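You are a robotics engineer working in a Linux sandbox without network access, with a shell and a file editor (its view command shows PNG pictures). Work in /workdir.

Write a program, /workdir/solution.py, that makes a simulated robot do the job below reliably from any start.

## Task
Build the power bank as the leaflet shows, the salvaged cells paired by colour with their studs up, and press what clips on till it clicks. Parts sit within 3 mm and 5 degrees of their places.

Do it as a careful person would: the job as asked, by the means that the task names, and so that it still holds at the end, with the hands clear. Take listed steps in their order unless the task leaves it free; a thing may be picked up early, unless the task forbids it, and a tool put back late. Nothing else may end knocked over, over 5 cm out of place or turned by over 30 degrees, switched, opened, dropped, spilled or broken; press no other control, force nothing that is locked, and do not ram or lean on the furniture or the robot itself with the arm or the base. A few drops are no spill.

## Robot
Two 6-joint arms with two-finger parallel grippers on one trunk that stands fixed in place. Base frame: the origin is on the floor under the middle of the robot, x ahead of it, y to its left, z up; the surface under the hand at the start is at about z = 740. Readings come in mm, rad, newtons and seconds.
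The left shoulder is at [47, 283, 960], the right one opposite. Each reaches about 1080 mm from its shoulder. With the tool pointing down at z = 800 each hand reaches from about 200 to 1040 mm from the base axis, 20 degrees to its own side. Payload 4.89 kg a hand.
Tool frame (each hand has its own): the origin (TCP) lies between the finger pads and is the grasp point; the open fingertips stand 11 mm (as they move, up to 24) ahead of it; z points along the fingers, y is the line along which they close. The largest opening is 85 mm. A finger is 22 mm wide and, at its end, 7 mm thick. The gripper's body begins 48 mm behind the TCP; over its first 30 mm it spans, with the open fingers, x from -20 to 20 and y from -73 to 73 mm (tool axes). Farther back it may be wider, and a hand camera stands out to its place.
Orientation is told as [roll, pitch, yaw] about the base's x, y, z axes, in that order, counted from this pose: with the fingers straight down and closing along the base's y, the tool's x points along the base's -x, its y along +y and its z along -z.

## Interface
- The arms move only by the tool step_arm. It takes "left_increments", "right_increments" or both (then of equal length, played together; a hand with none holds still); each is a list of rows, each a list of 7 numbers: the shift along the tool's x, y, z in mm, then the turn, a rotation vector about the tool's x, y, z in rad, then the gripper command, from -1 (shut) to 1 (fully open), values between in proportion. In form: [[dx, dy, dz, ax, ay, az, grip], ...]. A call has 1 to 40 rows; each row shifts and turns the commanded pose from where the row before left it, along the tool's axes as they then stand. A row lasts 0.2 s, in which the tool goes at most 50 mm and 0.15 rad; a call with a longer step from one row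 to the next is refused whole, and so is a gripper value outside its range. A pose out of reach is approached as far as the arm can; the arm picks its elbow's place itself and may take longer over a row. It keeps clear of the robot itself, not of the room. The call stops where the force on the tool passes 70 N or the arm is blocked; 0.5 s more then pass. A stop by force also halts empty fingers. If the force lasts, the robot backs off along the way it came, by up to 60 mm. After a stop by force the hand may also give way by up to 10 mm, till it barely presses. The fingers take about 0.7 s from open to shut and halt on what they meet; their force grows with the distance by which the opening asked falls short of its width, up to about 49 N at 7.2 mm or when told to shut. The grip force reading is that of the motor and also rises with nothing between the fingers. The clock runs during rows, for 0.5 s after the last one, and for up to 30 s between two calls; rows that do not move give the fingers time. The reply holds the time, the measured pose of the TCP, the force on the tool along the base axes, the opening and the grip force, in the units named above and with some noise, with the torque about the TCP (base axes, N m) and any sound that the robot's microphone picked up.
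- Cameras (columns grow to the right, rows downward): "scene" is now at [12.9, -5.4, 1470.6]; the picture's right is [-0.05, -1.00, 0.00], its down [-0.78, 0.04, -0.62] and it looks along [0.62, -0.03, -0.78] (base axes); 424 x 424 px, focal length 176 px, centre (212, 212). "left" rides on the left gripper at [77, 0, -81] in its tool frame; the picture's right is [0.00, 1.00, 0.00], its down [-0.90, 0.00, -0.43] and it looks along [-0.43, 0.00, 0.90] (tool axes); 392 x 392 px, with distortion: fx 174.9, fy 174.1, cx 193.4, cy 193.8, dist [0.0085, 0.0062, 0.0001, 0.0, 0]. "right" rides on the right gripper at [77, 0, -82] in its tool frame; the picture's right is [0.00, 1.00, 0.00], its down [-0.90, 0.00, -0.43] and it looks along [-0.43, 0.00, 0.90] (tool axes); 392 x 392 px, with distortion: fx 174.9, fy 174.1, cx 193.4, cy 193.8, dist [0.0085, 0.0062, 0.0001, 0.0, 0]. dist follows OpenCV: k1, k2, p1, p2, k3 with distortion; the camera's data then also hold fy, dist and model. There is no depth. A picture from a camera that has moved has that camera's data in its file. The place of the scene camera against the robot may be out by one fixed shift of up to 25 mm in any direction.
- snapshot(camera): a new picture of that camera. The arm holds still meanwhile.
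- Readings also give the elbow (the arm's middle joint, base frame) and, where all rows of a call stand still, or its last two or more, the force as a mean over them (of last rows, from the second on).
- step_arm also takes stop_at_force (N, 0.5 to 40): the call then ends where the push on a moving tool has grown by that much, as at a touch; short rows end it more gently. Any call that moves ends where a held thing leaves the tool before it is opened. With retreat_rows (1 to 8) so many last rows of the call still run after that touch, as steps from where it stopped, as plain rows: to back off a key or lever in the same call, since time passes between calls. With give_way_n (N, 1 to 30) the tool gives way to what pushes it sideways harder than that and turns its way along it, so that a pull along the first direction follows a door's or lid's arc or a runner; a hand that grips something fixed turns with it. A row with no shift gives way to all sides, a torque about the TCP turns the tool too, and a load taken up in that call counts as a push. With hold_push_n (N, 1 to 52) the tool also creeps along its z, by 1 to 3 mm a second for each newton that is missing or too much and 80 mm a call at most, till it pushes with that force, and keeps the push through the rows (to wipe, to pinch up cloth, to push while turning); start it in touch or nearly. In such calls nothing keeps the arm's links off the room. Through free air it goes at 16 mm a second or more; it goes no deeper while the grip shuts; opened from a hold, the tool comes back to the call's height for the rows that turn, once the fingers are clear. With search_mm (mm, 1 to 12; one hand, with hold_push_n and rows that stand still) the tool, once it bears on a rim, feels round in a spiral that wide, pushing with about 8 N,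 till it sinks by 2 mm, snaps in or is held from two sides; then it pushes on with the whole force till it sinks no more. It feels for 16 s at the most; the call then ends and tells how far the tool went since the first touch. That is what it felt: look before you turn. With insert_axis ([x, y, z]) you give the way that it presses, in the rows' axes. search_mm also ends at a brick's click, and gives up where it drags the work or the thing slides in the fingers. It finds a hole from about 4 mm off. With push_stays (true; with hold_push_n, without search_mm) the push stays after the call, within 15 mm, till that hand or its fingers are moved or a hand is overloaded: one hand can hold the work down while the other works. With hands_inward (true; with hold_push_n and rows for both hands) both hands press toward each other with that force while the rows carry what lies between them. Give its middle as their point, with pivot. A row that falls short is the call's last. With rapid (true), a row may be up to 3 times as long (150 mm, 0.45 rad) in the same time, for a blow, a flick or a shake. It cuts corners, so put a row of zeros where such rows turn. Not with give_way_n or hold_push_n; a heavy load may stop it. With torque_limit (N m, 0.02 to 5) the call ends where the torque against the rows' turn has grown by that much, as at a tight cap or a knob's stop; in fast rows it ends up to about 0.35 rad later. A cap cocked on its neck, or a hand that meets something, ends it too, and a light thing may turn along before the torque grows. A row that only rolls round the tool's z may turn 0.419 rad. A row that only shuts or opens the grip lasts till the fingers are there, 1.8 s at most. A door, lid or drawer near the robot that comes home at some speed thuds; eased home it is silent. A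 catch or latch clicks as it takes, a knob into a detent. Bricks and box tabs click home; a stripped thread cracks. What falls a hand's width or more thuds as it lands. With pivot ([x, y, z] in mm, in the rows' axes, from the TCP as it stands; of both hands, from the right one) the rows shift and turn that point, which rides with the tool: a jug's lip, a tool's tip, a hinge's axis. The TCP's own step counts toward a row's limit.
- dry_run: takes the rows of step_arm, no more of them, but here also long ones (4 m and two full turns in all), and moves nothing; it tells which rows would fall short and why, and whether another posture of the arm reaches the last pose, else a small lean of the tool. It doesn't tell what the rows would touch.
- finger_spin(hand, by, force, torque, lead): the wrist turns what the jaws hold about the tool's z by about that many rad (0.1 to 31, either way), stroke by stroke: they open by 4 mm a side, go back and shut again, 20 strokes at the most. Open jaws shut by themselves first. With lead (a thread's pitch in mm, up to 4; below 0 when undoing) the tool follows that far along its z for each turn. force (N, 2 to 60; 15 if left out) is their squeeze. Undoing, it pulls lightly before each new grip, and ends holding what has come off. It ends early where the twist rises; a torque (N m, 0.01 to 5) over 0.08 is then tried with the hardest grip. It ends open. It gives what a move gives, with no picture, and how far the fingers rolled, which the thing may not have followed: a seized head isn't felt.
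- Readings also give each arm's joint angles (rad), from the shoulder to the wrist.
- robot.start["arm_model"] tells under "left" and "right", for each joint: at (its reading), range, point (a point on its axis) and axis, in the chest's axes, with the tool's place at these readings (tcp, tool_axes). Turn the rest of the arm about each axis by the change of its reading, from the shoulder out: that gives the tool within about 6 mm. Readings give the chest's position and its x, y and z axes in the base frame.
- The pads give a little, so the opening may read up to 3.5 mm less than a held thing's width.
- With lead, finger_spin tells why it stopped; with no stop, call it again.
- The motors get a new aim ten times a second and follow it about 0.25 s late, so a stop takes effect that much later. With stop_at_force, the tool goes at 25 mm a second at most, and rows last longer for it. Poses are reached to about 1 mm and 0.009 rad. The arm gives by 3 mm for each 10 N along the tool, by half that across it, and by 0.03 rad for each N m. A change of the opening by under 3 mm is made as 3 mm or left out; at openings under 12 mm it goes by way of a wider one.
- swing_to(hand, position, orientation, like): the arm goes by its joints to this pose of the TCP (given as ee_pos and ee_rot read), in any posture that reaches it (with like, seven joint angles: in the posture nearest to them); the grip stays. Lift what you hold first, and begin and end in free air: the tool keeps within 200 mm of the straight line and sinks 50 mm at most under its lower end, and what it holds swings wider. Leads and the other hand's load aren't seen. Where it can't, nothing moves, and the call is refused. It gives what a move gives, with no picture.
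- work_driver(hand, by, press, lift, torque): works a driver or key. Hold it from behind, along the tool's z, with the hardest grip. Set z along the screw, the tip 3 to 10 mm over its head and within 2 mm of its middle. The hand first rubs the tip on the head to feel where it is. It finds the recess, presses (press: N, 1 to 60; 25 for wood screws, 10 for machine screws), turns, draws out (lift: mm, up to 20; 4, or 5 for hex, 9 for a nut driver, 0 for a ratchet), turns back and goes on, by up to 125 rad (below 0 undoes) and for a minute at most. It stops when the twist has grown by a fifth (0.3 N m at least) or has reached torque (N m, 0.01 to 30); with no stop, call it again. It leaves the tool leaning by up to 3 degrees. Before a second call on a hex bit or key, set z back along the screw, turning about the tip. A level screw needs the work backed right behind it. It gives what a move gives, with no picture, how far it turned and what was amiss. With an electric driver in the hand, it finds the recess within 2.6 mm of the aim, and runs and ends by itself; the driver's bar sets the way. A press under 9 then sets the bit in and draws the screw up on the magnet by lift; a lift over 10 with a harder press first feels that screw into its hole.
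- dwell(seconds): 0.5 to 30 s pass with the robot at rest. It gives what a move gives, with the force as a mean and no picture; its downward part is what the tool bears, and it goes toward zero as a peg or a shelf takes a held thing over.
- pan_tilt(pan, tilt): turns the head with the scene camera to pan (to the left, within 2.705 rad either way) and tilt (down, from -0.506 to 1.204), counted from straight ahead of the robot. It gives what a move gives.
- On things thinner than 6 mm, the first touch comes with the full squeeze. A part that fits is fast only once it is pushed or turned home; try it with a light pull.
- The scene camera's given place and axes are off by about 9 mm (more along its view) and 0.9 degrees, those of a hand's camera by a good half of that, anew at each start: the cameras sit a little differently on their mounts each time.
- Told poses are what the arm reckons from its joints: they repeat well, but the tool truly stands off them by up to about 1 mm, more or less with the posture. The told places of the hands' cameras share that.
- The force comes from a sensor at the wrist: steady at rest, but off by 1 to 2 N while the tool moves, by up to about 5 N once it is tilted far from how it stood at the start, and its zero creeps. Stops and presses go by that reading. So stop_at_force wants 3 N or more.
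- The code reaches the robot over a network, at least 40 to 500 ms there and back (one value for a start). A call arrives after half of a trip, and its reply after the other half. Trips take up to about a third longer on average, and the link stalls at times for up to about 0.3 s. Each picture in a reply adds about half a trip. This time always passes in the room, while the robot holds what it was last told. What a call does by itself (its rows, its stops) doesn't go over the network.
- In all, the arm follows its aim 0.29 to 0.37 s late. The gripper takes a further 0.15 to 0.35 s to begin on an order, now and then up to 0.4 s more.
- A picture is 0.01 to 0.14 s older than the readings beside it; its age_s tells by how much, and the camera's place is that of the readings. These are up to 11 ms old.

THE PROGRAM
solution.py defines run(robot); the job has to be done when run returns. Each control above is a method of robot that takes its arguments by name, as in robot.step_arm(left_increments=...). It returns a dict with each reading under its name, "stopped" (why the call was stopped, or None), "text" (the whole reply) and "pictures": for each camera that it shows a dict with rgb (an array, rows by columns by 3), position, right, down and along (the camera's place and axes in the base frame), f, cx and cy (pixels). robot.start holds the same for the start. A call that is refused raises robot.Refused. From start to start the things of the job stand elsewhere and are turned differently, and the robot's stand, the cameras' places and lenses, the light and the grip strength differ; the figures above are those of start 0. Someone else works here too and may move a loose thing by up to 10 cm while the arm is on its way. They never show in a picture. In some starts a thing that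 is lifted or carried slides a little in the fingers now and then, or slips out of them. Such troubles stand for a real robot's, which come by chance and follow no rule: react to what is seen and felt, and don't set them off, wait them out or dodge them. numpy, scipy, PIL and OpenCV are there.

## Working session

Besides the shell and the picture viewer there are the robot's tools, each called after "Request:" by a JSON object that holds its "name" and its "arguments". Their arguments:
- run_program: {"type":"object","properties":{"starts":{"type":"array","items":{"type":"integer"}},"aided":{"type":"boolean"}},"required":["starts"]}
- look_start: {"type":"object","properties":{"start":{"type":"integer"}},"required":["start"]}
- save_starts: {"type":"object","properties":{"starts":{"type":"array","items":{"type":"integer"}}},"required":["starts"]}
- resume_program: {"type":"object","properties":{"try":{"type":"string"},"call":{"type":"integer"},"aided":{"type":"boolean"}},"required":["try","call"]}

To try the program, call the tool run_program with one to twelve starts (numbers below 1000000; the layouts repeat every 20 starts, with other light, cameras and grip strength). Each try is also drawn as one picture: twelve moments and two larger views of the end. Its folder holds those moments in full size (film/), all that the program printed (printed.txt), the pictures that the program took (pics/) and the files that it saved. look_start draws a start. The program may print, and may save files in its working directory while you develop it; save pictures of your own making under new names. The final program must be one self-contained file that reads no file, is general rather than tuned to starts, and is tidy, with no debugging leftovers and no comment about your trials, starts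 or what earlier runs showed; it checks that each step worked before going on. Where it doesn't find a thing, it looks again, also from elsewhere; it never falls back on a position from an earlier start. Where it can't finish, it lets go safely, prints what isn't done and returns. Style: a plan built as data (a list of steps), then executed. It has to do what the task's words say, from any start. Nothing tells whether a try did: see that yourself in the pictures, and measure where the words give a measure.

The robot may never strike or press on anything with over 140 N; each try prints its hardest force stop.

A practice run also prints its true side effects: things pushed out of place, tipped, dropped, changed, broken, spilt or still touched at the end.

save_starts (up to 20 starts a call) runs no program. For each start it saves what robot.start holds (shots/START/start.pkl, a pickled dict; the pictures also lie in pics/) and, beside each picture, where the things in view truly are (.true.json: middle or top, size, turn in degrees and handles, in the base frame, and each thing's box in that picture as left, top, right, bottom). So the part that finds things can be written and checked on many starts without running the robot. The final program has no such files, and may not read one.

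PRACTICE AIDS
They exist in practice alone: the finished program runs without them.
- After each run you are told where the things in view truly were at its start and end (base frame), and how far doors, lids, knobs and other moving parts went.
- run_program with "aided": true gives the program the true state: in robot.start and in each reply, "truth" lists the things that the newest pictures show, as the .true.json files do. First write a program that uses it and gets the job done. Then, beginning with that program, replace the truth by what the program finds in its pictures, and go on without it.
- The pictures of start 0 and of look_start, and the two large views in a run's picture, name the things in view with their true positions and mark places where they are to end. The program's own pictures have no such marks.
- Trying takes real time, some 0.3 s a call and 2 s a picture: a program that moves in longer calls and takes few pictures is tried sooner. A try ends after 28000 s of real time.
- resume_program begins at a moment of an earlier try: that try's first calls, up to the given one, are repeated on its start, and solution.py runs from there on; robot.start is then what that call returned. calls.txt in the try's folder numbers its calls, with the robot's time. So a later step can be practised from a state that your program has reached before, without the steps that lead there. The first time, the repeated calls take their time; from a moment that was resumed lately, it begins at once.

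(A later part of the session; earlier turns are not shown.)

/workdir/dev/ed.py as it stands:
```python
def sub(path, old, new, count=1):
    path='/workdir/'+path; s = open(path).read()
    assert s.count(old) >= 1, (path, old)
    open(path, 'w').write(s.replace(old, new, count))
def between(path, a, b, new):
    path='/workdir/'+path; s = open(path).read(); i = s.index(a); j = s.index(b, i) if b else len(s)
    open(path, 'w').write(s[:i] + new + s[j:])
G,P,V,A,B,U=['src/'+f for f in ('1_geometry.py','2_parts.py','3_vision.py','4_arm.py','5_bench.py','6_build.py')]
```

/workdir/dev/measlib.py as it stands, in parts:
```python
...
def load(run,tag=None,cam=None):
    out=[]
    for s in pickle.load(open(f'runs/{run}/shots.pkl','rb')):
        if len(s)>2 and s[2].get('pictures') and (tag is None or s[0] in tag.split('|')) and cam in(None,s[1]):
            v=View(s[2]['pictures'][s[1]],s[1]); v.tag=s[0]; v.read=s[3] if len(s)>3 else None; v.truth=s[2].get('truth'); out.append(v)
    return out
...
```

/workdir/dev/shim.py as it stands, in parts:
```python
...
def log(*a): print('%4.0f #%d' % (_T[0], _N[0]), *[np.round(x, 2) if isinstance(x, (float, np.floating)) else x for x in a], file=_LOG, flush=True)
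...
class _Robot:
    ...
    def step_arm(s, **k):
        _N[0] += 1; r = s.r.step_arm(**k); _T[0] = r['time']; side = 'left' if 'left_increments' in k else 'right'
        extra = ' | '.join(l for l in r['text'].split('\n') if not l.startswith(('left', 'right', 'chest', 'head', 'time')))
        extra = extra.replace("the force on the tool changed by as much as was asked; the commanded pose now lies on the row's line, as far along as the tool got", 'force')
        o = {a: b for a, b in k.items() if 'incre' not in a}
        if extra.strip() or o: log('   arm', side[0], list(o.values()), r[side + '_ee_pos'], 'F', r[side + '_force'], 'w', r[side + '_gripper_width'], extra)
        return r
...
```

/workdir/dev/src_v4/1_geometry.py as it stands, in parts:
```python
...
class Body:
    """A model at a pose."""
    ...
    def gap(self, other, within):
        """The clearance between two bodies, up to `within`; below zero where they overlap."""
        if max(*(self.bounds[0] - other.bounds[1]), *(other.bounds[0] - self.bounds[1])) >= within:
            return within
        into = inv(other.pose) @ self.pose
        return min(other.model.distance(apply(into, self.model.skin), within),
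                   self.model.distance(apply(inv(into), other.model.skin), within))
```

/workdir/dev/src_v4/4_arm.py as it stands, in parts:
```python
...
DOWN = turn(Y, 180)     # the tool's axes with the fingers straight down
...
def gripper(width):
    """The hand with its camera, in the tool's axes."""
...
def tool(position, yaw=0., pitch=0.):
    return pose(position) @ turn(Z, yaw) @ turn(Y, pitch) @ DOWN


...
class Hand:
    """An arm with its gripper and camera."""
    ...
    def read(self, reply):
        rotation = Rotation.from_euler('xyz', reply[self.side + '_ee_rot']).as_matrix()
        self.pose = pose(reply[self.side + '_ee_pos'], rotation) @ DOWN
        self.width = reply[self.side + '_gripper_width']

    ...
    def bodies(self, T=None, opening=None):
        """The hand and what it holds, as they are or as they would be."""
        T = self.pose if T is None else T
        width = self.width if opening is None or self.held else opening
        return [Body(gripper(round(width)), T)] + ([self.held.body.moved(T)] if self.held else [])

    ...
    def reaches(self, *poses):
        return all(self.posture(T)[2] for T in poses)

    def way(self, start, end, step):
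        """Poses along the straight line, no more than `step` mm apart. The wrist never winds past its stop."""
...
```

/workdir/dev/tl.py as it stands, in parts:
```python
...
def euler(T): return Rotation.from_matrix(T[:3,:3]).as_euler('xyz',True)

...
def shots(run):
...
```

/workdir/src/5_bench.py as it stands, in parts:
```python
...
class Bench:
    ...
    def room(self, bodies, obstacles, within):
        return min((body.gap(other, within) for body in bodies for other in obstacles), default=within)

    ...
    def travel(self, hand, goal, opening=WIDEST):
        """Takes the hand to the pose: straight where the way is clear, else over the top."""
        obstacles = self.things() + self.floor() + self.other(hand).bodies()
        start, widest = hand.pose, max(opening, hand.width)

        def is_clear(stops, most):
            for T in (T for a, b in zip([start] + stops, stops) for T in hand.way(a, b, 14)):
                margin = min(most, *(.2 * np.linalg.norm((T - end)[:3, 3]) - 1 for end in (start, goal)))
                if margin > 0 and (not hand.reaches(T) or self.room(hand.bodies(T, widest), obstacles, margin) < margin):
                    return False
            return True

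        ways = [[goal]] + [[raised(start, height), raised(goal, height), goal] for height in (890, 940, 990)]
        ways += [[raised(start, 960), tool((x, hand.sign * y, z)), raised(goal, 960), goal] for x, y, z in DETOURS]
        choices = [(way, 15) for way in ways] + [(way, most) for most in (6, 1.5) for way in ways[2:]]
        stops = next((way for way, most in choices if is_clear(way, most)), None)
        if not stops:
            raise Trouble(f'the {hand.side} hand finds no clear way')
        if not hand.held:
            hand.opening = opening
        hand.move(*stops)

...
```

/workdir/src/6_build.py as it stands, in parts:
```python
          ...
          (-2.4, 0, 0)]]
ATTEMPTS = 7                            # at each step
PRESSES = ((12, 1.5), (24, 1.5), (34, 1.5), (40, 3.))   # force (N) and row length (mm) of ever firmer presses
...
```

```bash
cd /workdir && grep -v "   fit \|   rate \|   arm . \[[0-9]\+\]" runs/027_start12/log.txt | cut -c1-200 | head -150
```

```text
   0 #469 lens ['handle', 'lens']
   0 #469 ==== STEP button 11
 966 #470    arm l [] [632.5, 103.6, 928.0] F [-1.1, 0.6, -0.5] w 85.2 stops so far: 1, the hardest at 85 N
 971 #472    arm l [] [633.2, 86.3, 927.9] F [-0.1, 1.6, 0.0] w 85.2 stops so far: 1, the hardest at 85 N
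 971 #473    rec button -0.89/0.51 [(-124, 0), (-111, 177), (-118, 176)]
 975 #474    arm l [] [638.6, 84.9, 927.7] F [-0.6, 1.1, 0.6] w 85.2 stops so far: 1, the hardest at 85 N
 980 #476    arm l [] [629.0, 99.9, 927.9] F [-1.1, 0.4, -0.8] w 85.2 stops so far: 1, the hardest at 85 N
 980 #477    rec button -0.96/0.22 [(-172, 0), (-172, 0), (-172, 1)]
 980 #477 examine button 0 [637.9  94.9 837.4] [180.    0.  -89.5] [([596.0, -93.0, 753.0], 163.0, 92)]
 980 #477 survey
 985 #478    arm l [] [699.6, 379.9, 990.3] F [-0.7, -0.1, 0.3] w 85.2 stops so far: 1, the hardest at 85 N
 988 #480    arm l [] [500.1, 380.2, 989.3] F [-0.3, 0.5, 0.5] w 85.2 stops so far: 1, the hardest at 85 N
 991 #482    arm l [] [680.1, 60.1, 989.8] F [-0.2, 0.5, 0.0] w 85.2 stops so far: 1, the hardest at 85 N
 994 #484    arm l [] [480.2, 60.5, 990.3] F [-0.3, 0.3, 0.3] w 85.2 stops so far: 1, the hardest at 85 N
 997 #486    arm l [] [431.8, 479.9, 1020.3] F [-0.2, 0.2, 0.1] w 85.2 stops so far: 1, the hardest at 85 N
1000 #487    arm r [] [700.2, -379.8, 989.3] F [0.9, -0.2, 1.0] w 84.7 stops so far: 1, the hardest at 85 N
1002 #489    arm r [] [499.9, -380.6, 989.5] F [1.7, -0.2, 0.5] w 84.7 stops so far: 1, the hardest at 85 N
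1006 #491    arm r [] [680.4, -59.9, 991.0] F [1.1, 0.1, 1.0] w 84.7 stops so far: 1, the hardest at 85 N
1008 #493    arm r [] [480.0, -61.1, 990.5] F [1.5, 0.1, 0.7] w 84.7 stops so far: 1, the hardest at 85 N
1008 #494 stock 3 han(580,-108|100) len(527,-154|100) but(596,-91|81)
1012 #495    arm r [] [590.6, -100.5, 844.0] F [0.7, 0.1, 1.0] w 84.7 stops so far: 1, the hardest at 85 N
1016 #497    arm r [] [590.9, -82.7, 845.0] F [0.7, 0.5, 0.9] w 84.7 stops so far: 1, the hardest at 85 N
1016 #498    rec button 0.80/0.98 [(147, 0), (146, 0), (145, 3)]
1020 #499    arm r [] [588.0, -87.0, 845.1] F [0.7, 0.7, 1.0] w 84.7 stops so far: 1, the hardest at 85 N
1025 #501    arm r [] [596.5, -102.4, 844.6] F [1.0, -0.3, 0.0] w 84.7 stops so far: 1, the hardest at 85 N
1025 #502    rec button 0.58/0.69 [(116, 0), (139, 90), (140, 90)]
1025 #502    rec handle 0.84/0.67 [(1323, 0), (-195, 180)]
1025 #502 examine button 4 [595.6 -92.3 751.5] [ 0.  -0.   6.7] [([596.0, -93.0, 753.0], 163.0, 92)]
1029 #503    arm r [] [641.5, 86.2, 895.6] F [1.0, -0.5, 0.6] w 84.7 stops so far: 1, the hardest at 85 N
1034 #505    arm r [] [642.5, 116.1, 897.3] F [1.2, 0.2, 1.2] w 84.7 stops so far: 1, the hardest at 85 N
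1034 #506    rec base 0.53/0.48 [(4857, 0), (2856, 180), (-8710, 180)]
1040 #507    arm r [] [430.4, -479.7, 1020.3] F [1.2, 0.0, 0.4] w 84.7 stops so far: 1, the hardest at 85 N
1043 #508    arm l [] [760.6, 231.2, 998.9] F [-0.6, 0.0, 0.2] w 85.2 stops so far: 1, the hardest at 85 N
1046 #510    arm l [] [530.4, 229.6, 998.8] F [-0.2, -0.1, 0.2] w 85.2 stops so far: 1, the hardest at 85 N
1049 #512    arm l [] [429.4, 479.5, 1019.5] F [-0.9, 0.1, -0.1] w 85.2 stops so far: 1, the hardest at 85 N
1052 #513    arm r [] [760.8, -230.8, 1000.0] F [1.0, -0.2, 0.8] w 84.7 stops so far: 1, the hardest at 85 N
1055 #515    arm r [] [529.2, -230.5, 1000.8] F [1.6, 0.3, 0.8] w 84.7 stops so far: 1, the hardest at 85 N
1059 #517    arm r [] [666.5, 92.1, 895.6] F [0.8, 0.2, 0.6] w 84.7 stops so far: 1, the hardest at 85 N
1064 #519    arm r [] [667.4, 60.2, 897.5] F [0.9, -0.2, 0.2] w 84.7 stops so far: 1, the hardest at 85 N
1064 #520 work r [674.7  75.4 746. ][  0.    0.  -86.4] [([674.0, 75.0, 757.0], -86.0, 0)]
1064 #520 pick r [595.6 -92.3 774.1][-0.  -0.  66.7] 28
1066 #521    arm r [] [595.8, -93.2, 804.2] F [1.1, 0.2, 0.8] w 28.3 stops so far: 1, the hardest at 85 N
1068 #522    arm r [] [596.1, -92.2, 804.2] F [1.2, -0.4, 1.0] w 28.3 stops so far: 1, the hardest at 85 N
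1072 #525    arm r [] [595.9, -93.1, 804.0] F [1.2, -0.2, 0.3] w 28.3 stops so far: 1, the hardest at 85 N
1072 #525 !! TROUBLE in pick the button is not between the fingers
1072 #525 free_hands
1074 #526    arm r [] [595.9, -92.8, 853.9] F [1.1, 0.1, 0.6] w 28.3 stops so far: 1, the hardest at 85 N
1074 #526 ==== STEP button 11
1077 #527    arm r [] [590.3, -100.6, 842.1] F [1.0, -0.2, 0.7] w 85.2 stops so far: 1, the hardest at 85 N
1082 #529    arm r [] [590.7, -83.8, 841.9] F [1.0, 0.7, 0.5] w 85.2 stops so far: 1, the hardest at 85 N
1082 #530    rec button 0.79/0.98 [(147, 0), (144, 9), (148, 2)]
1085 #531    arm r [] [587.2, -87.3, 842.1] F [1.2, 0.6, 1.0] w 85.2 stops so far: 1, the hardest at 85 N
1090 #533    arm r [] [596.1, -102.2, 841.8] F [0.9, 0.1, 0.1] w 85.2 stops so far: 1, the hardest at 85 N
1090 #534    rec button 0.74/1.00 [(142, 0), (142, 1), (142, 0)]
1090 #534    rec handle 0.82/0.69 [(1295, 0), (-187, 180)]
1090 #534 examine button 4 [595.7 -92.7 752.8] [ -5.2 -90.   95.3] [([596.0, -93.0, 753.0], 163.0, 92)]
1096 #535    arm r [] [431.2, -479.5, 1020.5] F [1.3, 0.3, 0.2] w 85.2 stops so far: 1, the hardest at 85 N
1100 #536    arm l [] [666.2, 91.2, 896.0] F [-1.0, 0.7, -0.2] w 85.2 stops so far: 1, the hardest at 85 N
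1104 #538    arm l [] [665.6, 59.5, 897.2] F [-0.3, 1.8, 0.3] w 85.2 stops so far: 1, the hardest at 85 N
1104 #539 work l [674.1  76.1 746. ][  0.    0.  -85.8] [([674.0, 75.0, 757.0], -86.0, 0)]
1104 #539 pick r [595.6 -80.3 771.9][-0.   0.  90.1] 28
1109 #540    arm l [] [430.7, 480.5, 1019.0] F [-0.7, 0.2, 0.0] w 85.2 stops so far: 1, the hardest at 85 N
1114 #541    arm r [] [595.5, -79.2, 804.0] F [1.1, 0.1, 1.0] w 28.1 stops so far: 1, the hardest at 85 N
1115 #542    arm r [] [595.8, -80.4, 801.9] F [1.0, 0.4, 0.6] w 28.1 stops so far: 1, the hardest at 85 N
1120 #545    arm r [] [595.7, -80.4, 772.1] F [1.3, 0.4, 0.9] w 13.7 stops so far: 1, the hardest at 85 N
1120 #545 grip r 13.7 off [0.1 0.  0.5][0.  0.3 0. ]
1120 #546    held button truth-exp in tool [ 0.1 -0.2 -0.5] tilt 92 yaw 166.0 [ -89.9  -89.9 -179.9]
1123 #547    arm r [] [595.3, -80.4, 802.1] F [1.2, -0.4, 0.0] w 13.7 stops so far: 1, the hardest at 85 N
1123 #547 pass_on
1129 #548    arm r [] [552.0, -22.8, 910.2] F [0.6, -1.0, -0.7] w 13.7 stops so far: 1, the hardest at 85 N
1132 #549    arm l [] [552.1, 70.6, 974.5] F [-1.5, -1.2, -1.1] w 85.2 stops so far: 1, the hardest at 85 N
1132 #550    held button truth-exp in tool [ 0.6  0.  -0.5] tilt 137 yaw -82.0 [ -0.4 -44.7 -89.7]
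1138 #551    arm l [] [552.4, 69.1, 975.6] F [-2.0, -1.2, -1.4] w 85.2 stops so far: 1, the hardest at 85 N
1138 #552    held button truth-exp in tool [ 0.6  0.  -0.5] tilt 137 yaw -82.0 [ -0.4 -44.7 -89.7]
1141 #553    arm l [] [551.7, 53.7, 959.5] F [-2.0, -1.5, -0.9] w 28.3 stops so far: 1, the hardest at 85 N
1142 #554    arm l [] [551.8, 53.7, 958.3] F [-1.5, -1.2, -1.1] w 28.3 stops so far: 1, the hardest at 85 N
1144 #555    arm l [] [550.5, 53.5, 958.5] F [-1.6, -1.4, -1.6] w 28.3 stops so far: 1, the hardest at 85 N
1145 #556    arm l [] [551.7, 53.9, 959.4] F [-2.1, -1.0, -1.2] w 28.3 stops so far: 1, the hardest at 85 N
1146 #557    arm l [] [551.7, 53.7, 958.4] F [-1.6, -1.5, -1.0] w 28.3 stops so far: 1, the hardest at 85 N
1152 #559    arm l [] [551.7, 20.1, 924.4] F [-1.6, -1.5, -1.3] w 11.3 stops so far: 1, the hardest at 85 N | stopped in row 2 (left hand): the held thing left the tool; the commanded pose is now the 
1154 #560    arm l [] [551.8, 20.1, 924.4] F [-1.9, -1.0, -0.9] w 24.5 stops so far: 1, the hardest at 85 N
1156 #561    arm l [] [551.5, 55.4, 959.7] F [-1.6, -1.6, -1.6] w 24.5 stops so far: 1, the hardest at 85 N
1156 #561 !! TROUBLE in close_on the fingers did not close on the button
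1156 #561 free_hands
1159 #562    arm l [] [430.4, 480.5, 1020.2] F [-0.5, 0.2, 0.3] w 85.2 stops so far: 1, the hardest at 85 N
1159 #562 set_down
1163 #563    arm r [] [570.5, -0.1, 801.6] F [1.2, -0.1, 0.9] w 13.7 stops so far: 1, the hardest at 85 N
1168 #565    arm r [] [571.7, 0.9, 772.2] F [0.9, 0.3, 0.8] w 23.3 stops so far: 1, the hardest at 85 N
1170 #566    arm r [] [571.2, 1.1, 810.8] F [0.9, 0.0, -0.1] w 23.3 stops so far: 1, the hardest at 85 N
1170 #566 ==== STEP button 11
1173 #567    arm r [] [554.1, 10.1, 843.6] F [0.7, 0.7, 0.2] w 85.2 stops so far: 1, the hardest at 85 N
1178 #569    arm r [] [553.9, -7.6, 843.5] F [1.0, -0.3, 0.2] w 85.2 stops so far: 1, the hardest at 85 N
1178 #570    rec button 0.81/1.00 [(150, 0), (147, 180), (148, 180)]
1178 #570 examine button 2 [559.1   1.7 752.8] [ 177.8  -90.  -176.9] [([559.0, 1.0, 753.0], 83.0, 92)]
1181 #571    arm r [] [664.1, 60.1, 896.8] F [0.7, -0.5, -0.1] w 85.2 stops so far: 1, the hardest at 85 N
1186 #573    arm r [] [665.4, 92.5, 896.2] F [0.8, 0.4, 0.4] w 85.2 stops so far: 1, the hardest at 85 N
1186 #574 work r [674.   75.4 746. ][  0.    0.  -85.7] [([674.0, 75.0, 757.0], -86.0, 0)]
1186 #574 pick l [571.5   1.9 771.9][ 0.  -0.   0.9] 28
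1191 #575    arm r [] [430.3, -480.3, 1018.9] F [0.9, 0.4, 0.2] w 85.2 stops so far: 1, the hardest at 85 N
1194 #576    arm l [] [571.5, 2.3, 801.0] F [-0.6, 0.3, 0.1] w 28.3 stops so far: 1, the hardest at 85 N
1196 #577    arm l [] [571.8, 2.4, 802.0] F [-0.4, 0.3, 0.4] w 28.3 stops so far: 1, the hardest at 85 N
1201 #580    arm l [] [571.7, 1.7, 772.0] F [-0.7, 0.6, 0.6] w 13.7 stops so far: 1, the hardest at 85 N
1201 #580 grip l 13.7 off [0.2 0.  0.1][ 0. -0.  0.]
1201 #581    held button truth-exp in tool [ 0.1 -0.4 -0.1] tilt 92 yaw 76.0 [-91.2 -89.7  92.2]
1203 #582    arm l [] [572.0, 1.8, 801.6] F [-1.3, 0.5, 0.1] w 13.7 stops so far: 1, the hardest at 85 N
1203 #582 pass_on
1207 #583    arm l [] [550.4, 22.8, 910.1] F [-1.8, -1.7, -1.3] w 13.7 stops so far: 1, the hardest at 85 N
1212 #584    arm r [] [548.4, -69.3, 977.4] F [0.7, -1.5, -0.3] w 85.2 stops so far: 1, the hardest at 85 N
1212 #585    held button truth-exp in tool [ 0.6  0.3 -0.1] tilt 137 yaw 97.0 [ -0.4 -44.9  89.9]
1217 #586    arm r [] [550.0, -70.6, 976.2] F [0.6, -1.2, -0.5] w 85.2 stops so far: 1, the hardest at 85 N
1217 #587    held button truth-exp in tool [ 0.6  0.3 -0.1] tilt 137 yaw 98.0 [ -0.4 -44.9  89.9]
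1220 #588    arm r [] [550.0, -51.5, 959.6] F [0.9, -1.8, -0.1] w 27.6 stops so far: 1, the hardest at 85 N
1226 #590    arm r [] [550.4, -17.6, 924.3] F [0.1, -1.4, -0.2] w 13.9 stops so far: 1, the hardest at 85 N
1226 #590 grip r 13.9 off [0.1 0.  0.8][ 0.   0.2 -0. ]
1226 #591    held button truth-exp in tool [ 0.6  0.3 -0.1] tilt 137 yaw 98.0 [ -0.4 -44.9  89.9]
1226 #591    held button truth-exp in tool [ 0.2  0.5 -0.1] tilt 137 yaw 98.0 [  0.  -43.2  89.5]
1229 #592    arm l [] [550.2, 22.6, 910.1] F [-1.7, -1.3, -1.6] w 25.2 stops so far: 1, the hardest at 85 N
1231 #593    arm l [] [549.6, 64.6, 952.3] F [-1.3, -1.3, -1.7] w 25.2 stops so far: 1, the hardest at 85 N
1235 #594    arm l [] [429.4, 479.8, 1019.8] F [-0.8, 0.5, 0.6] w 85.2 stops so far: 1, the hardest at 85 N
1235 #594 set_down
1237 #595    arm r [] [559.1, 0.4, 806.3] F [1.0, -0.6, 0.8] w 13.9 stops so far: 1, the hardest at 85 N
1242 #597    arm r [] [558.9, 1.3, 776.7] F [0.8, -0.1, 0.8] w 24.0 stops so far: 1, the hardest at 85 N
1244 #598    arm r [] [559.2, 1.5, 815.1] F [0.8, -0.4, 0.4] w 24.0 stops so far: 1, the hardest at 85 N
1247 #599    arm r [] [554.0, 10.3, 842.0] F [0.8, 0.3, 0.6] w 85.2 stops so far: 1, the hardest at 85 N
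1252 #601    arm r [] [553.8, -7.3, 841.4] F [0.9, -0.1, 0.1] w 85.2 stops so far: 1, the hardest at 85 N
1252 #602    rec button 0.80/1.00 [(165, 0), (176, 180), (164, 90)]
1252 #602 examine button 2 [558.6   1.6 751.2] [ 0.  -0.  -1.9] [([559.0, 1.0, 751.0], 65.0, 180)]
1252 #602 pick r [558.6   1.6 773.8][-0.  -0.  28.1] 28
1256 #603    arm r [] [558.6, 1.2, 803.5] F [0.8, -0.4, 0.8] w 28.1 stops so far: 1, the hardest at 85 N
1261 #606    arm r [] [558.7, 1.2, 773.8] F [1.0, 0.0, 0.8] w 13.9 stops so far: 1, the hardest at 85 N
1261 #606 grip r 13.9 off [-0.1  0.  -0.2][ 0.  0. -0.]
1261 #607    held button truth-exp in tool [-0.1 -0.2  0.4] tilt 179 yaw 65.0 [-0.1 -0.1 -1.8]
1263 #608    arm r [] [558.5, 2.2, 803.7] F [0.9, -0.2, 0.3] w 13.9 stops so far: 1, the hardest at 85 N
1263 #608 insert r
1263 #608 line_up
1266 #609    arm r [] [661.6, 68.2, 874.5] F [1.1, -0.5, 1.0] w 13.9 stops so far: 1, the hardest at 85 N
1266 #610    held button truth-exp in tool [-0.4 -0.3  0.1] tilt 180 yaw 42.0 [  0.1   0.2 -25.5]
1268 #611    arm r [] [661.4, 67.4, 865.8] F [0.6, -0.3, 1.0] w 13.9 stops so far: 1, the hardest at 85 N
1269 #612    arm r [] [661.8, 68.6, 866.2] F [0.8, -0.5, 0.8] w 13.9 stops so far: 1, the hardest at 85 N
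1271 #613 lower True [-0.4  0.1  1.2]
1273 #614    arm r [] [661.0, 68.3, 861.5] F [1.3, -0.5, 0.9] w 13.9 stops so far: 1, the hardest at 85 N
1286 #619    arm r [] [661.7, 68.2, 858.6] F [1.4, 0.5, 3.7] w 13.7 stops so far: 1, the hardest at 85 N
1287 #620    arm r [] [661.2, 68.0, 866.5] F [1.0, -0.3, 0.7] w 13.7 stops so far: 1, the hardest at 85 N
1289 #621    arm r [] [661.2, 69.4, 865.6] F [1.0, -0.2, 0.7] w 13.7 stops so far: 1, the hardest at 85 N
1291 #622 lower True [-0.  -0.   0.6]
1292 #623    arm r [] [661.1, 69.4, 860.7] F [1.3, -0.4, 1.4] w 13.7 stops so far: 1, the hardest at 85 N
1306 #628    arm r [] [661.7, 69.3, 858.7] F [3.1, 0.5, 3.6] w 13.7 stops so far: 1, the hardest at 85 N
1307 #629    arm r [] [661.6, 69.3, 865.4] F [1.5, 0.2, 0.5] w 13.7 stops so far: 1, the hardest at 85 N
1308 #630    arm r [] [661.7, 67.7, 866.3] F [1.4, -0.2, 0.8] w 13.7 stops so far: 1, the hardest at 85 N
1310 #631    arm r [] [660.4, 66.4, 866.2] F [1.5, -0.3, 0.7] w 13.7 stops so far: 1, the hardest at 85 N
```

```bash
cd /workdir && sed -i "s/if not l.startswith(('left', 'right', 'chest', 'head', 'time'))/if not l.startswith(('left', 'right', 'chest', 'head', 'time', 'stops so far'))/" dev/shim.py && cat > lg <<'EOF'
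#!/bin/bash
# ./lg RUN [from to]: the log without the routine lines
grep -v "   fit \|   rate \|   arm .*\(force\|[0-9] \|85 N\)$" /workdir/runs/$1*/log.txt | sed 's/stops so far: 1, the hardest at 85 N//' | awk -v a=${2:-0} -v b=${3:-99999} '{n=substr($2,2)+0; if(n>=a&&n<=b)print}' | cut -c1-${W:-170}
EOF
chmod +x lg; ./lg 027 632 | grep -v "lower\|line_up\|   rec " | head -120
```

```text
1352 #651 clicks {'click': 0}
1352 #651 finish
1352 #651 push_home
1370 #659 sits
1377 #663 work r [674.1  75.9 746. ][  0.    0.  -84.7] [([674.0, 75.0, 757.0], -85.0, 0)]
1377 #663 !! TROUBLE in finish the button did not click
1377 #663 free_hands
1380 #664 ==== STEP button 11
1387 #668 examine button 2 [661.1  68.3 836.3] [179.9  -0.7   5.2] [([661.0, 68.0, 837.0], 42.0, 180)]
1395 #672 work r [674.1  75.8 746. ][  0.    0.  -84.8] [([674.0, 75.0, 757.0], -85.0, 0)]
1395 #672 pick l [660.8  68.3 860.9][  0.6  -0.4 -54.9] 28
1408 #677 grip l 13.7 off [0.3 0.  0.3][ 0.  -1.4  0. ]
1408 #678    held button truth-exp in tool [-0.5 -0.3 -1.3] tilt 180 yaw 42.0 [178.7  -1.3   5.2]
1410 #679 pass_on
1419 #682    held button truth-exp in tool [ 0.5  0.  -0.8] tilt 136 yaw 59.0 [138.4  19.8  23. ]
1424 #684    held button truth-exp in tool [ 0.5  0.  -0.8] tilt 136 yaw 59.0 [138.4  19.8  23. ]
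1433 #687 grip r 13.7 off [-0.3  0.   0.5][0. 0. 0.]
1433 #688    held button truth-exp in tool [-0.7 -0.1 -1.5] tilt 136 yaw 60.0 [138.4  19.8  23. ]
1433 #688    held button truth-exp in tool [ 0.4 -0.5  0.1] tilt 136 yaw 60.0 [142.6  22.2  21.1]
1441 #691 set_down
1472 #704 examine button 0 [558.8   1.2 753. ] [ 90.   0. -90.] [([558.0, -34.0, 753.0], -95.0, 92)]
1472 #704 survey
1500 #721 stock 3 han(581,-108|100) len(527,-154|100) but(557,-33|76)
1517 #729 examine button 4 [557.9 -33.1 752.8] [ 177.7  -90.  -179.4] [([558.0, -34.0, 753.0], -95.0, 92)]
1517 #729 shift_aside
1517 #729 pick r [558.4 -17.5 773.5][-0.  30.  88.3] 24.0
1529 #733 grip r 10.1 off [-0.   0.   0.1][0.  0.3 0. ]
1529 #734    held button truth-exp in tool [1.1 0.4 0.3] tilt 89 yaw -93.0 [ 90.  -90.  -91.9]
1532 #735 set_down
1556 #747 examine button 4 [558.9  -0.3 752.9] [ 178.5  -90.  -180. ] [([559.0, -1.0, 753.0], -93.0, 92)]
1556 #747 pick l [571.3  -0.6 772. ][ 0.  -0.  -1.5] 28
1575 #756 grip l 13.7 off [0.1 0.  0.3][0.  0.1 0. ]
1575 #757    held button truth-exp in tool [ 0.8  0.3 -0.2] tilt 92 yaw -91.0 [-90.5 -89.9  89.2]
1578 #758 pass_on
1586 #761    held button truth-exp in tool [ 0.3 -0.5 -0. ] tilt 47 yaw 7.0 [  0.4 -45.   89.6]
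1591 #763    held button truth-exp in tool [ 0.3 -0.5 -0. ] tilt 47 yaw 7.0 [  0.4 -45.   89.6]
1606 #770 grip r 13.7 off [ 0.2  0.  -0.4][-0.  -0.1 -0. ]
1606 #771    held button truth-exp in tool [ 1.  -0.5 -0.7] tilt 47 yaw 7.0 [  0.4 -45.   89.6]
1606 #771    held button truth-exp in tool [-1.   0.3  1.4] tilt 47 yaw 7.0 [  0.5 -46.8  89.6]
1614 #774 set_down
1616 #775    arm r [] [558.1, -0.6, 818.7] F [1.8, 0.2, 0.7] w 11.3  | stopped in row 8 (right hand): the held thing left the tool; the commanded pose is now the measured
1616 #775 !! TROUBLE in play the button slipped out of the fingers
1616 #775 free_hands
1618 #776 ==== STEP button 11
1626 #780 examine button 2 [595.1   1.9 751. ] [ 0.  -0.  -0.9] [([595.0, 2.0, 751.0], -26.0, 0)]
1640 #785 work l [674.   76.4 746. ][  0.    0.  -84.7] [([674.0, 75.0, 757.0], -85.0, 0)]
1640 #785 pick l [595.1   1.9 773.5][  0.   -0.  -30.9] 28
1643 #786    arm l [] [608.3, 13.0, 821.2] F [-0.3, 0.9, 0.9] w 24.7  | stopped in row 11 (left hand): the held thing left the tool; the commanded pose is now the measure
1643 #786 !! TROUBLE in move the left arm was held up: stopped in row 11 (left hand): the held thing left the tool; the commanded pose is now the measured one
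1643 #786 free_hands
1645 #787 ==== STEP button 11
1653 #791 examine button 2 [594.7   2.9 751.5] [ 0.  -0.  -3.2] [([595.0, 2.0, 751.0], -26.0, 0)]
1668 #796 work r [674.7  75.4 746. ][  0.    0.  -85.1] [([675.0, 75.0, 757.0], -85.0, 0)]
1668 #796 pick r [594.7   2.9 774.1][-0.  -0.  26.8] 28
1676 #800 grip r 13.7 off [-0.3  0.  -0.1][0. 0. 0.]
1676 #801    held button truth-exp in tool [ 0.9 -0.3  0.7] tilt 0 yaw -26.0 [ 0.3 -0.  -3.2]
1679 #802 insert r
1681 #804    held button truth-exp in tool [ 0.6 -0.8  0.5] tilt 1 yaw -18.0 [0.1 0.1 4.9]
1695 #811 clicks {'click': 1}
1695 #811 finish
1695 #811 sits
1702 #815 work r [674.9  75.5 746. ][  0.   0. -85.] [([675.0, 75.0, 757.0], -85.0, 0)]
1702 #815 ==== STEP lens 12
1710 #819 examine lens 2 [ 527.9 -155.4  752.9] [ 0.  -0.  -5.9] [([528.0, -156.0, 753.0], -90.0, 0)]
1710 #819 pick r [ 527.9 -155.4  772.9][-0.  -0.  24.1] 34
1720 #824 grip r 19.9 off [-0.1  0.  -0.3][-0.   0.1 -0. ]
1720 #825    held lens truth-exp in tool [-0.2  0.   0.1] tilt 0 yaw -90.0 [ 0.2  0.1 -5.8]
1723 #826 insert r
1726 #828    held lens truth-exp in tool [-0.4 -0.3  0.2] tilt 0 yaw -80.0 [-0.1 -0.1  4.7]
1746 #838 clicks {'click': 1}
1746 #838 finish
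1746 #838 sits
1753 #842 work r [676.   76.2 746. ][  0.    0.  -84.5] [([676.0, 76.0, 757.0], -84.0, 0)]
1753 #842 ==== STEP handle 13
1761 #846 examine handle 2 [ 581.  -109.1  751.6] [90.  -0.  -4.4] [([581.0, -110.0, 752.0], -5.0, 90)]
1774 #851 work l [676.  77. 746.][  0.    0.  -84.5] [([676.0, 76.0, 757.0], -84.0, 0)]
1774 #851 pick r [ 539.1 -105.8  772. ][ -0.    0.  175.6] 36
1792 #857 grip r 22.1 off [ 0.1  0.  -0.3][ 0.  -0.2  0. ]
1792 #858    held handle truth-exp in tool [ 0.1  0.8 -0.5] tilt 90 yaw -5.0 [90.  -0.  -4.5]
1794 #859 pass_on
1803 #862    held handle truth-exp in tool [-0.5 -0.3 -0.7] tilt 45 yaw 180.0 [ 44.8   0.  179.8]
1809 #864    held handle truth-exp in tool [-0.5 -0.3 -0.7] tilt 45 yaw 180.0 [ 44.8   0.  179.8]
1823 #871 grip l 12.0 off [-0.3  0.   0. ][ 0. -0.  0.]
1823 #872    held handle truth-exp in tool [-0.1 -0.4  0.6] tilt 45 yaw 180.0 [ 45.   -0.6 179. ]
1823 #872    held handle truth-exp in tool [-0.5 -0.3 -0.7] tilt 45 yaw 180.0 [ 44.8   0.  179.8]
1831 #875 insert l
1835 #877    held handle truth-exp in tool [-0.   0.3  0.5] tilt 1 yaw 96.0 [ 0.3  0.  95.8]
1847 #884 clicks {'click': 1}
1847 #884 finish
1847 #884 sits
1855 #888 work l [676.   77.9 746. ][  0.    0.  -84.3] [([676.0, 76.0, 757.0], -84.0, 0)]
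1855 #888 free_hands
```

```bash
cd /workdir; cat > /tmp/c.py <<'EOF'
exec(open('/workdir/dev/tl.py').read())
V={v.n:v for v in shots('/workdir/runs/027_start12')}
v=V[785]; print(v.tool[:3,3], euler(v.tool@DOWN))
class R: start=pickle.load(open('/workdir/shots/12/start.pkl','rb'))
h=Hand(R,'left',Counter())
goal=tool((595.1,1.9,803.5),-30.9)
for T in h.way(v.tool,goal,14):
    print(T[:3,3], [round(float(Body(gripper(w),T).gap(v.work,20)),1) for w in (85,28)])
EOF
python3 /tmp/c.py | tail -32
```

```text
[651.06  48.16 877.9 ] [20.0, 8.8]
[649.25  46.67 875.5 ] [20.0, 8.2]
[647.45  45.18 873.1 ] [20.0, 8.0]
[645.64  43.68 870.7 ] [20.0, 7.2]
[643.84  42.19 868.3 ] [20.0, 6.5]
[642.03  40.7  865.9 ] [12.3, 5.7]
[640.23  39.21 863.5 ] [8.9, 5.3]
[638.42  37.72 861.1 ] [8.5, 3.6]
[636.62  36.22 858.7 ] [10.8, 1.7]
[634.81  34.73 856.3 ] [11.5, -0.4]
[633.01  33.24 853.9 ] [11.0, -1.0]
[631.2   31.75 851.5 ] [12.5, 1.7]
[629.4   30.25 849.1 ] [12.4, 4.0]
[627.59  28.76 846.7 ] [12.9, 7.0]
[625.79  27.27 844.3 ] [13.8, 9.8]
[623.98  25.78 841.9 ] [14.6, 12.3]
[622.18  24.28 839.5 ] [14.7, 14.9]
[620.37  22.79 837.1 ] [14.3, 15.7]
[618.57  21.3  834.7 ] [13.9, 16.2]
[616.76  19.81 832.3 ] [13.4, 15.1]
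[614.96  18.32 829.9 ] [12.9, 14.2]
[613.15  16.82 827.5 ] [12.4, 12.4]
[611.35  15.33 825.1 ] [11.8, 11.1]
[609.54  13.84 822.7 ] [11.8, 11.8]
[607.74  12.35 820.3 ] [11.2, 12.3]
[605.93  10.85 817.9 ] [11.3, 13.0]
[604.13   9.36 815.5 ] [10.6, 12.3]
[602.32   7.87 813.1 ] [9.7, 12.4]
[600.52   6.38 810.7 ] [7.3, 12.8]
[598.71   4.88 808.3 ] [5.7, 12.7]
[596.91   3.39 805.9 ] [5.7, 13.5]
[595.1   1.9 803.5] [4.4, 13.8]
```

```bash
cd /workdir && cat > /tmp/e.py <<'EOF'
exec(open('dev/ed.py').read())
sub(B, """        start, widest = hand.pose, max(opening, hand.width)
""", """        start, widths = hand.pose, {round(hand.width), round(hand.width if hand.held else opening)}
""")
sub(B, """                if margin > 0 and (not hand.reaches(T) or self.room(hand.bodies(T, widest), obstacles, margin) < margin):
                    return False
""", """                bodies = [body for width in widths for body in hand.bodies(T, width)]
                if margin > 0 and (not hand.reaches(T) or self.room(bodies, obstacles, margin) < margin):
                    return False
""")
sub(U, "ATTEMPTS = 7                            # at each step", "ATTEMPTS = 10                           # at each step")
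EOF
python3 /tmp/e.py; ./mk dev;  ./fk | cut -c1-150
```

```text
1799 solution.py
0 15 calls 262 rows 2270 pics 114 4s 
1 15 calls 292 rows 2469 pics 123 9s shift_aside:fuse | shift_aside:display | shift_aside:lens
2 15 calls 292 rows 2440 pics 123 7s shift_aside:board | shift_aside:fuse | shift_aside:button
3 15 calls 266 rows 2222 pics 113 4s shift_aside:plate
4 15 calls 272 rows 2351 pics 117 4s shift_aside:fuse
5 15 calls 274 rows 2389 pics 117 4s shift_aside:board
6 15 calls 262 rows 2245 pics 114 3s 
7 15 calls 271 rows 2341 pics 116 4s shift_aside:board
8 15 calls 253 rows 2083 pics 108 3s 
9 15 calls 269 rows 2272 pics 115 3s shift_aside:fuse
10 15 calls 287 rows 2577 pics 122 4s shift_aside:fuse
11 15 calls 278 rows 2375 pics 121 4s shift_aside:board
12 15 calls 261 rows 2294 pics 113 3s 
13 15 calls 268 rows 2305 pics 118 3s 
14 15 calls 262 rows 2255 pics 114 3s 
15 15 calls 262 rows 2214 pics 114 3s 
16 15 calls 266 rows 2227 pics 113 3s shift_aside:lens
17 15 calls 266 rows 2265 pics 113 3s shift_aside:cover
18 15 calls 256 rows 2186 pics 110 3s 
19 15 calls 282 rows 2372 pics 120 8s shift_aside:board | shift_aside:display
```

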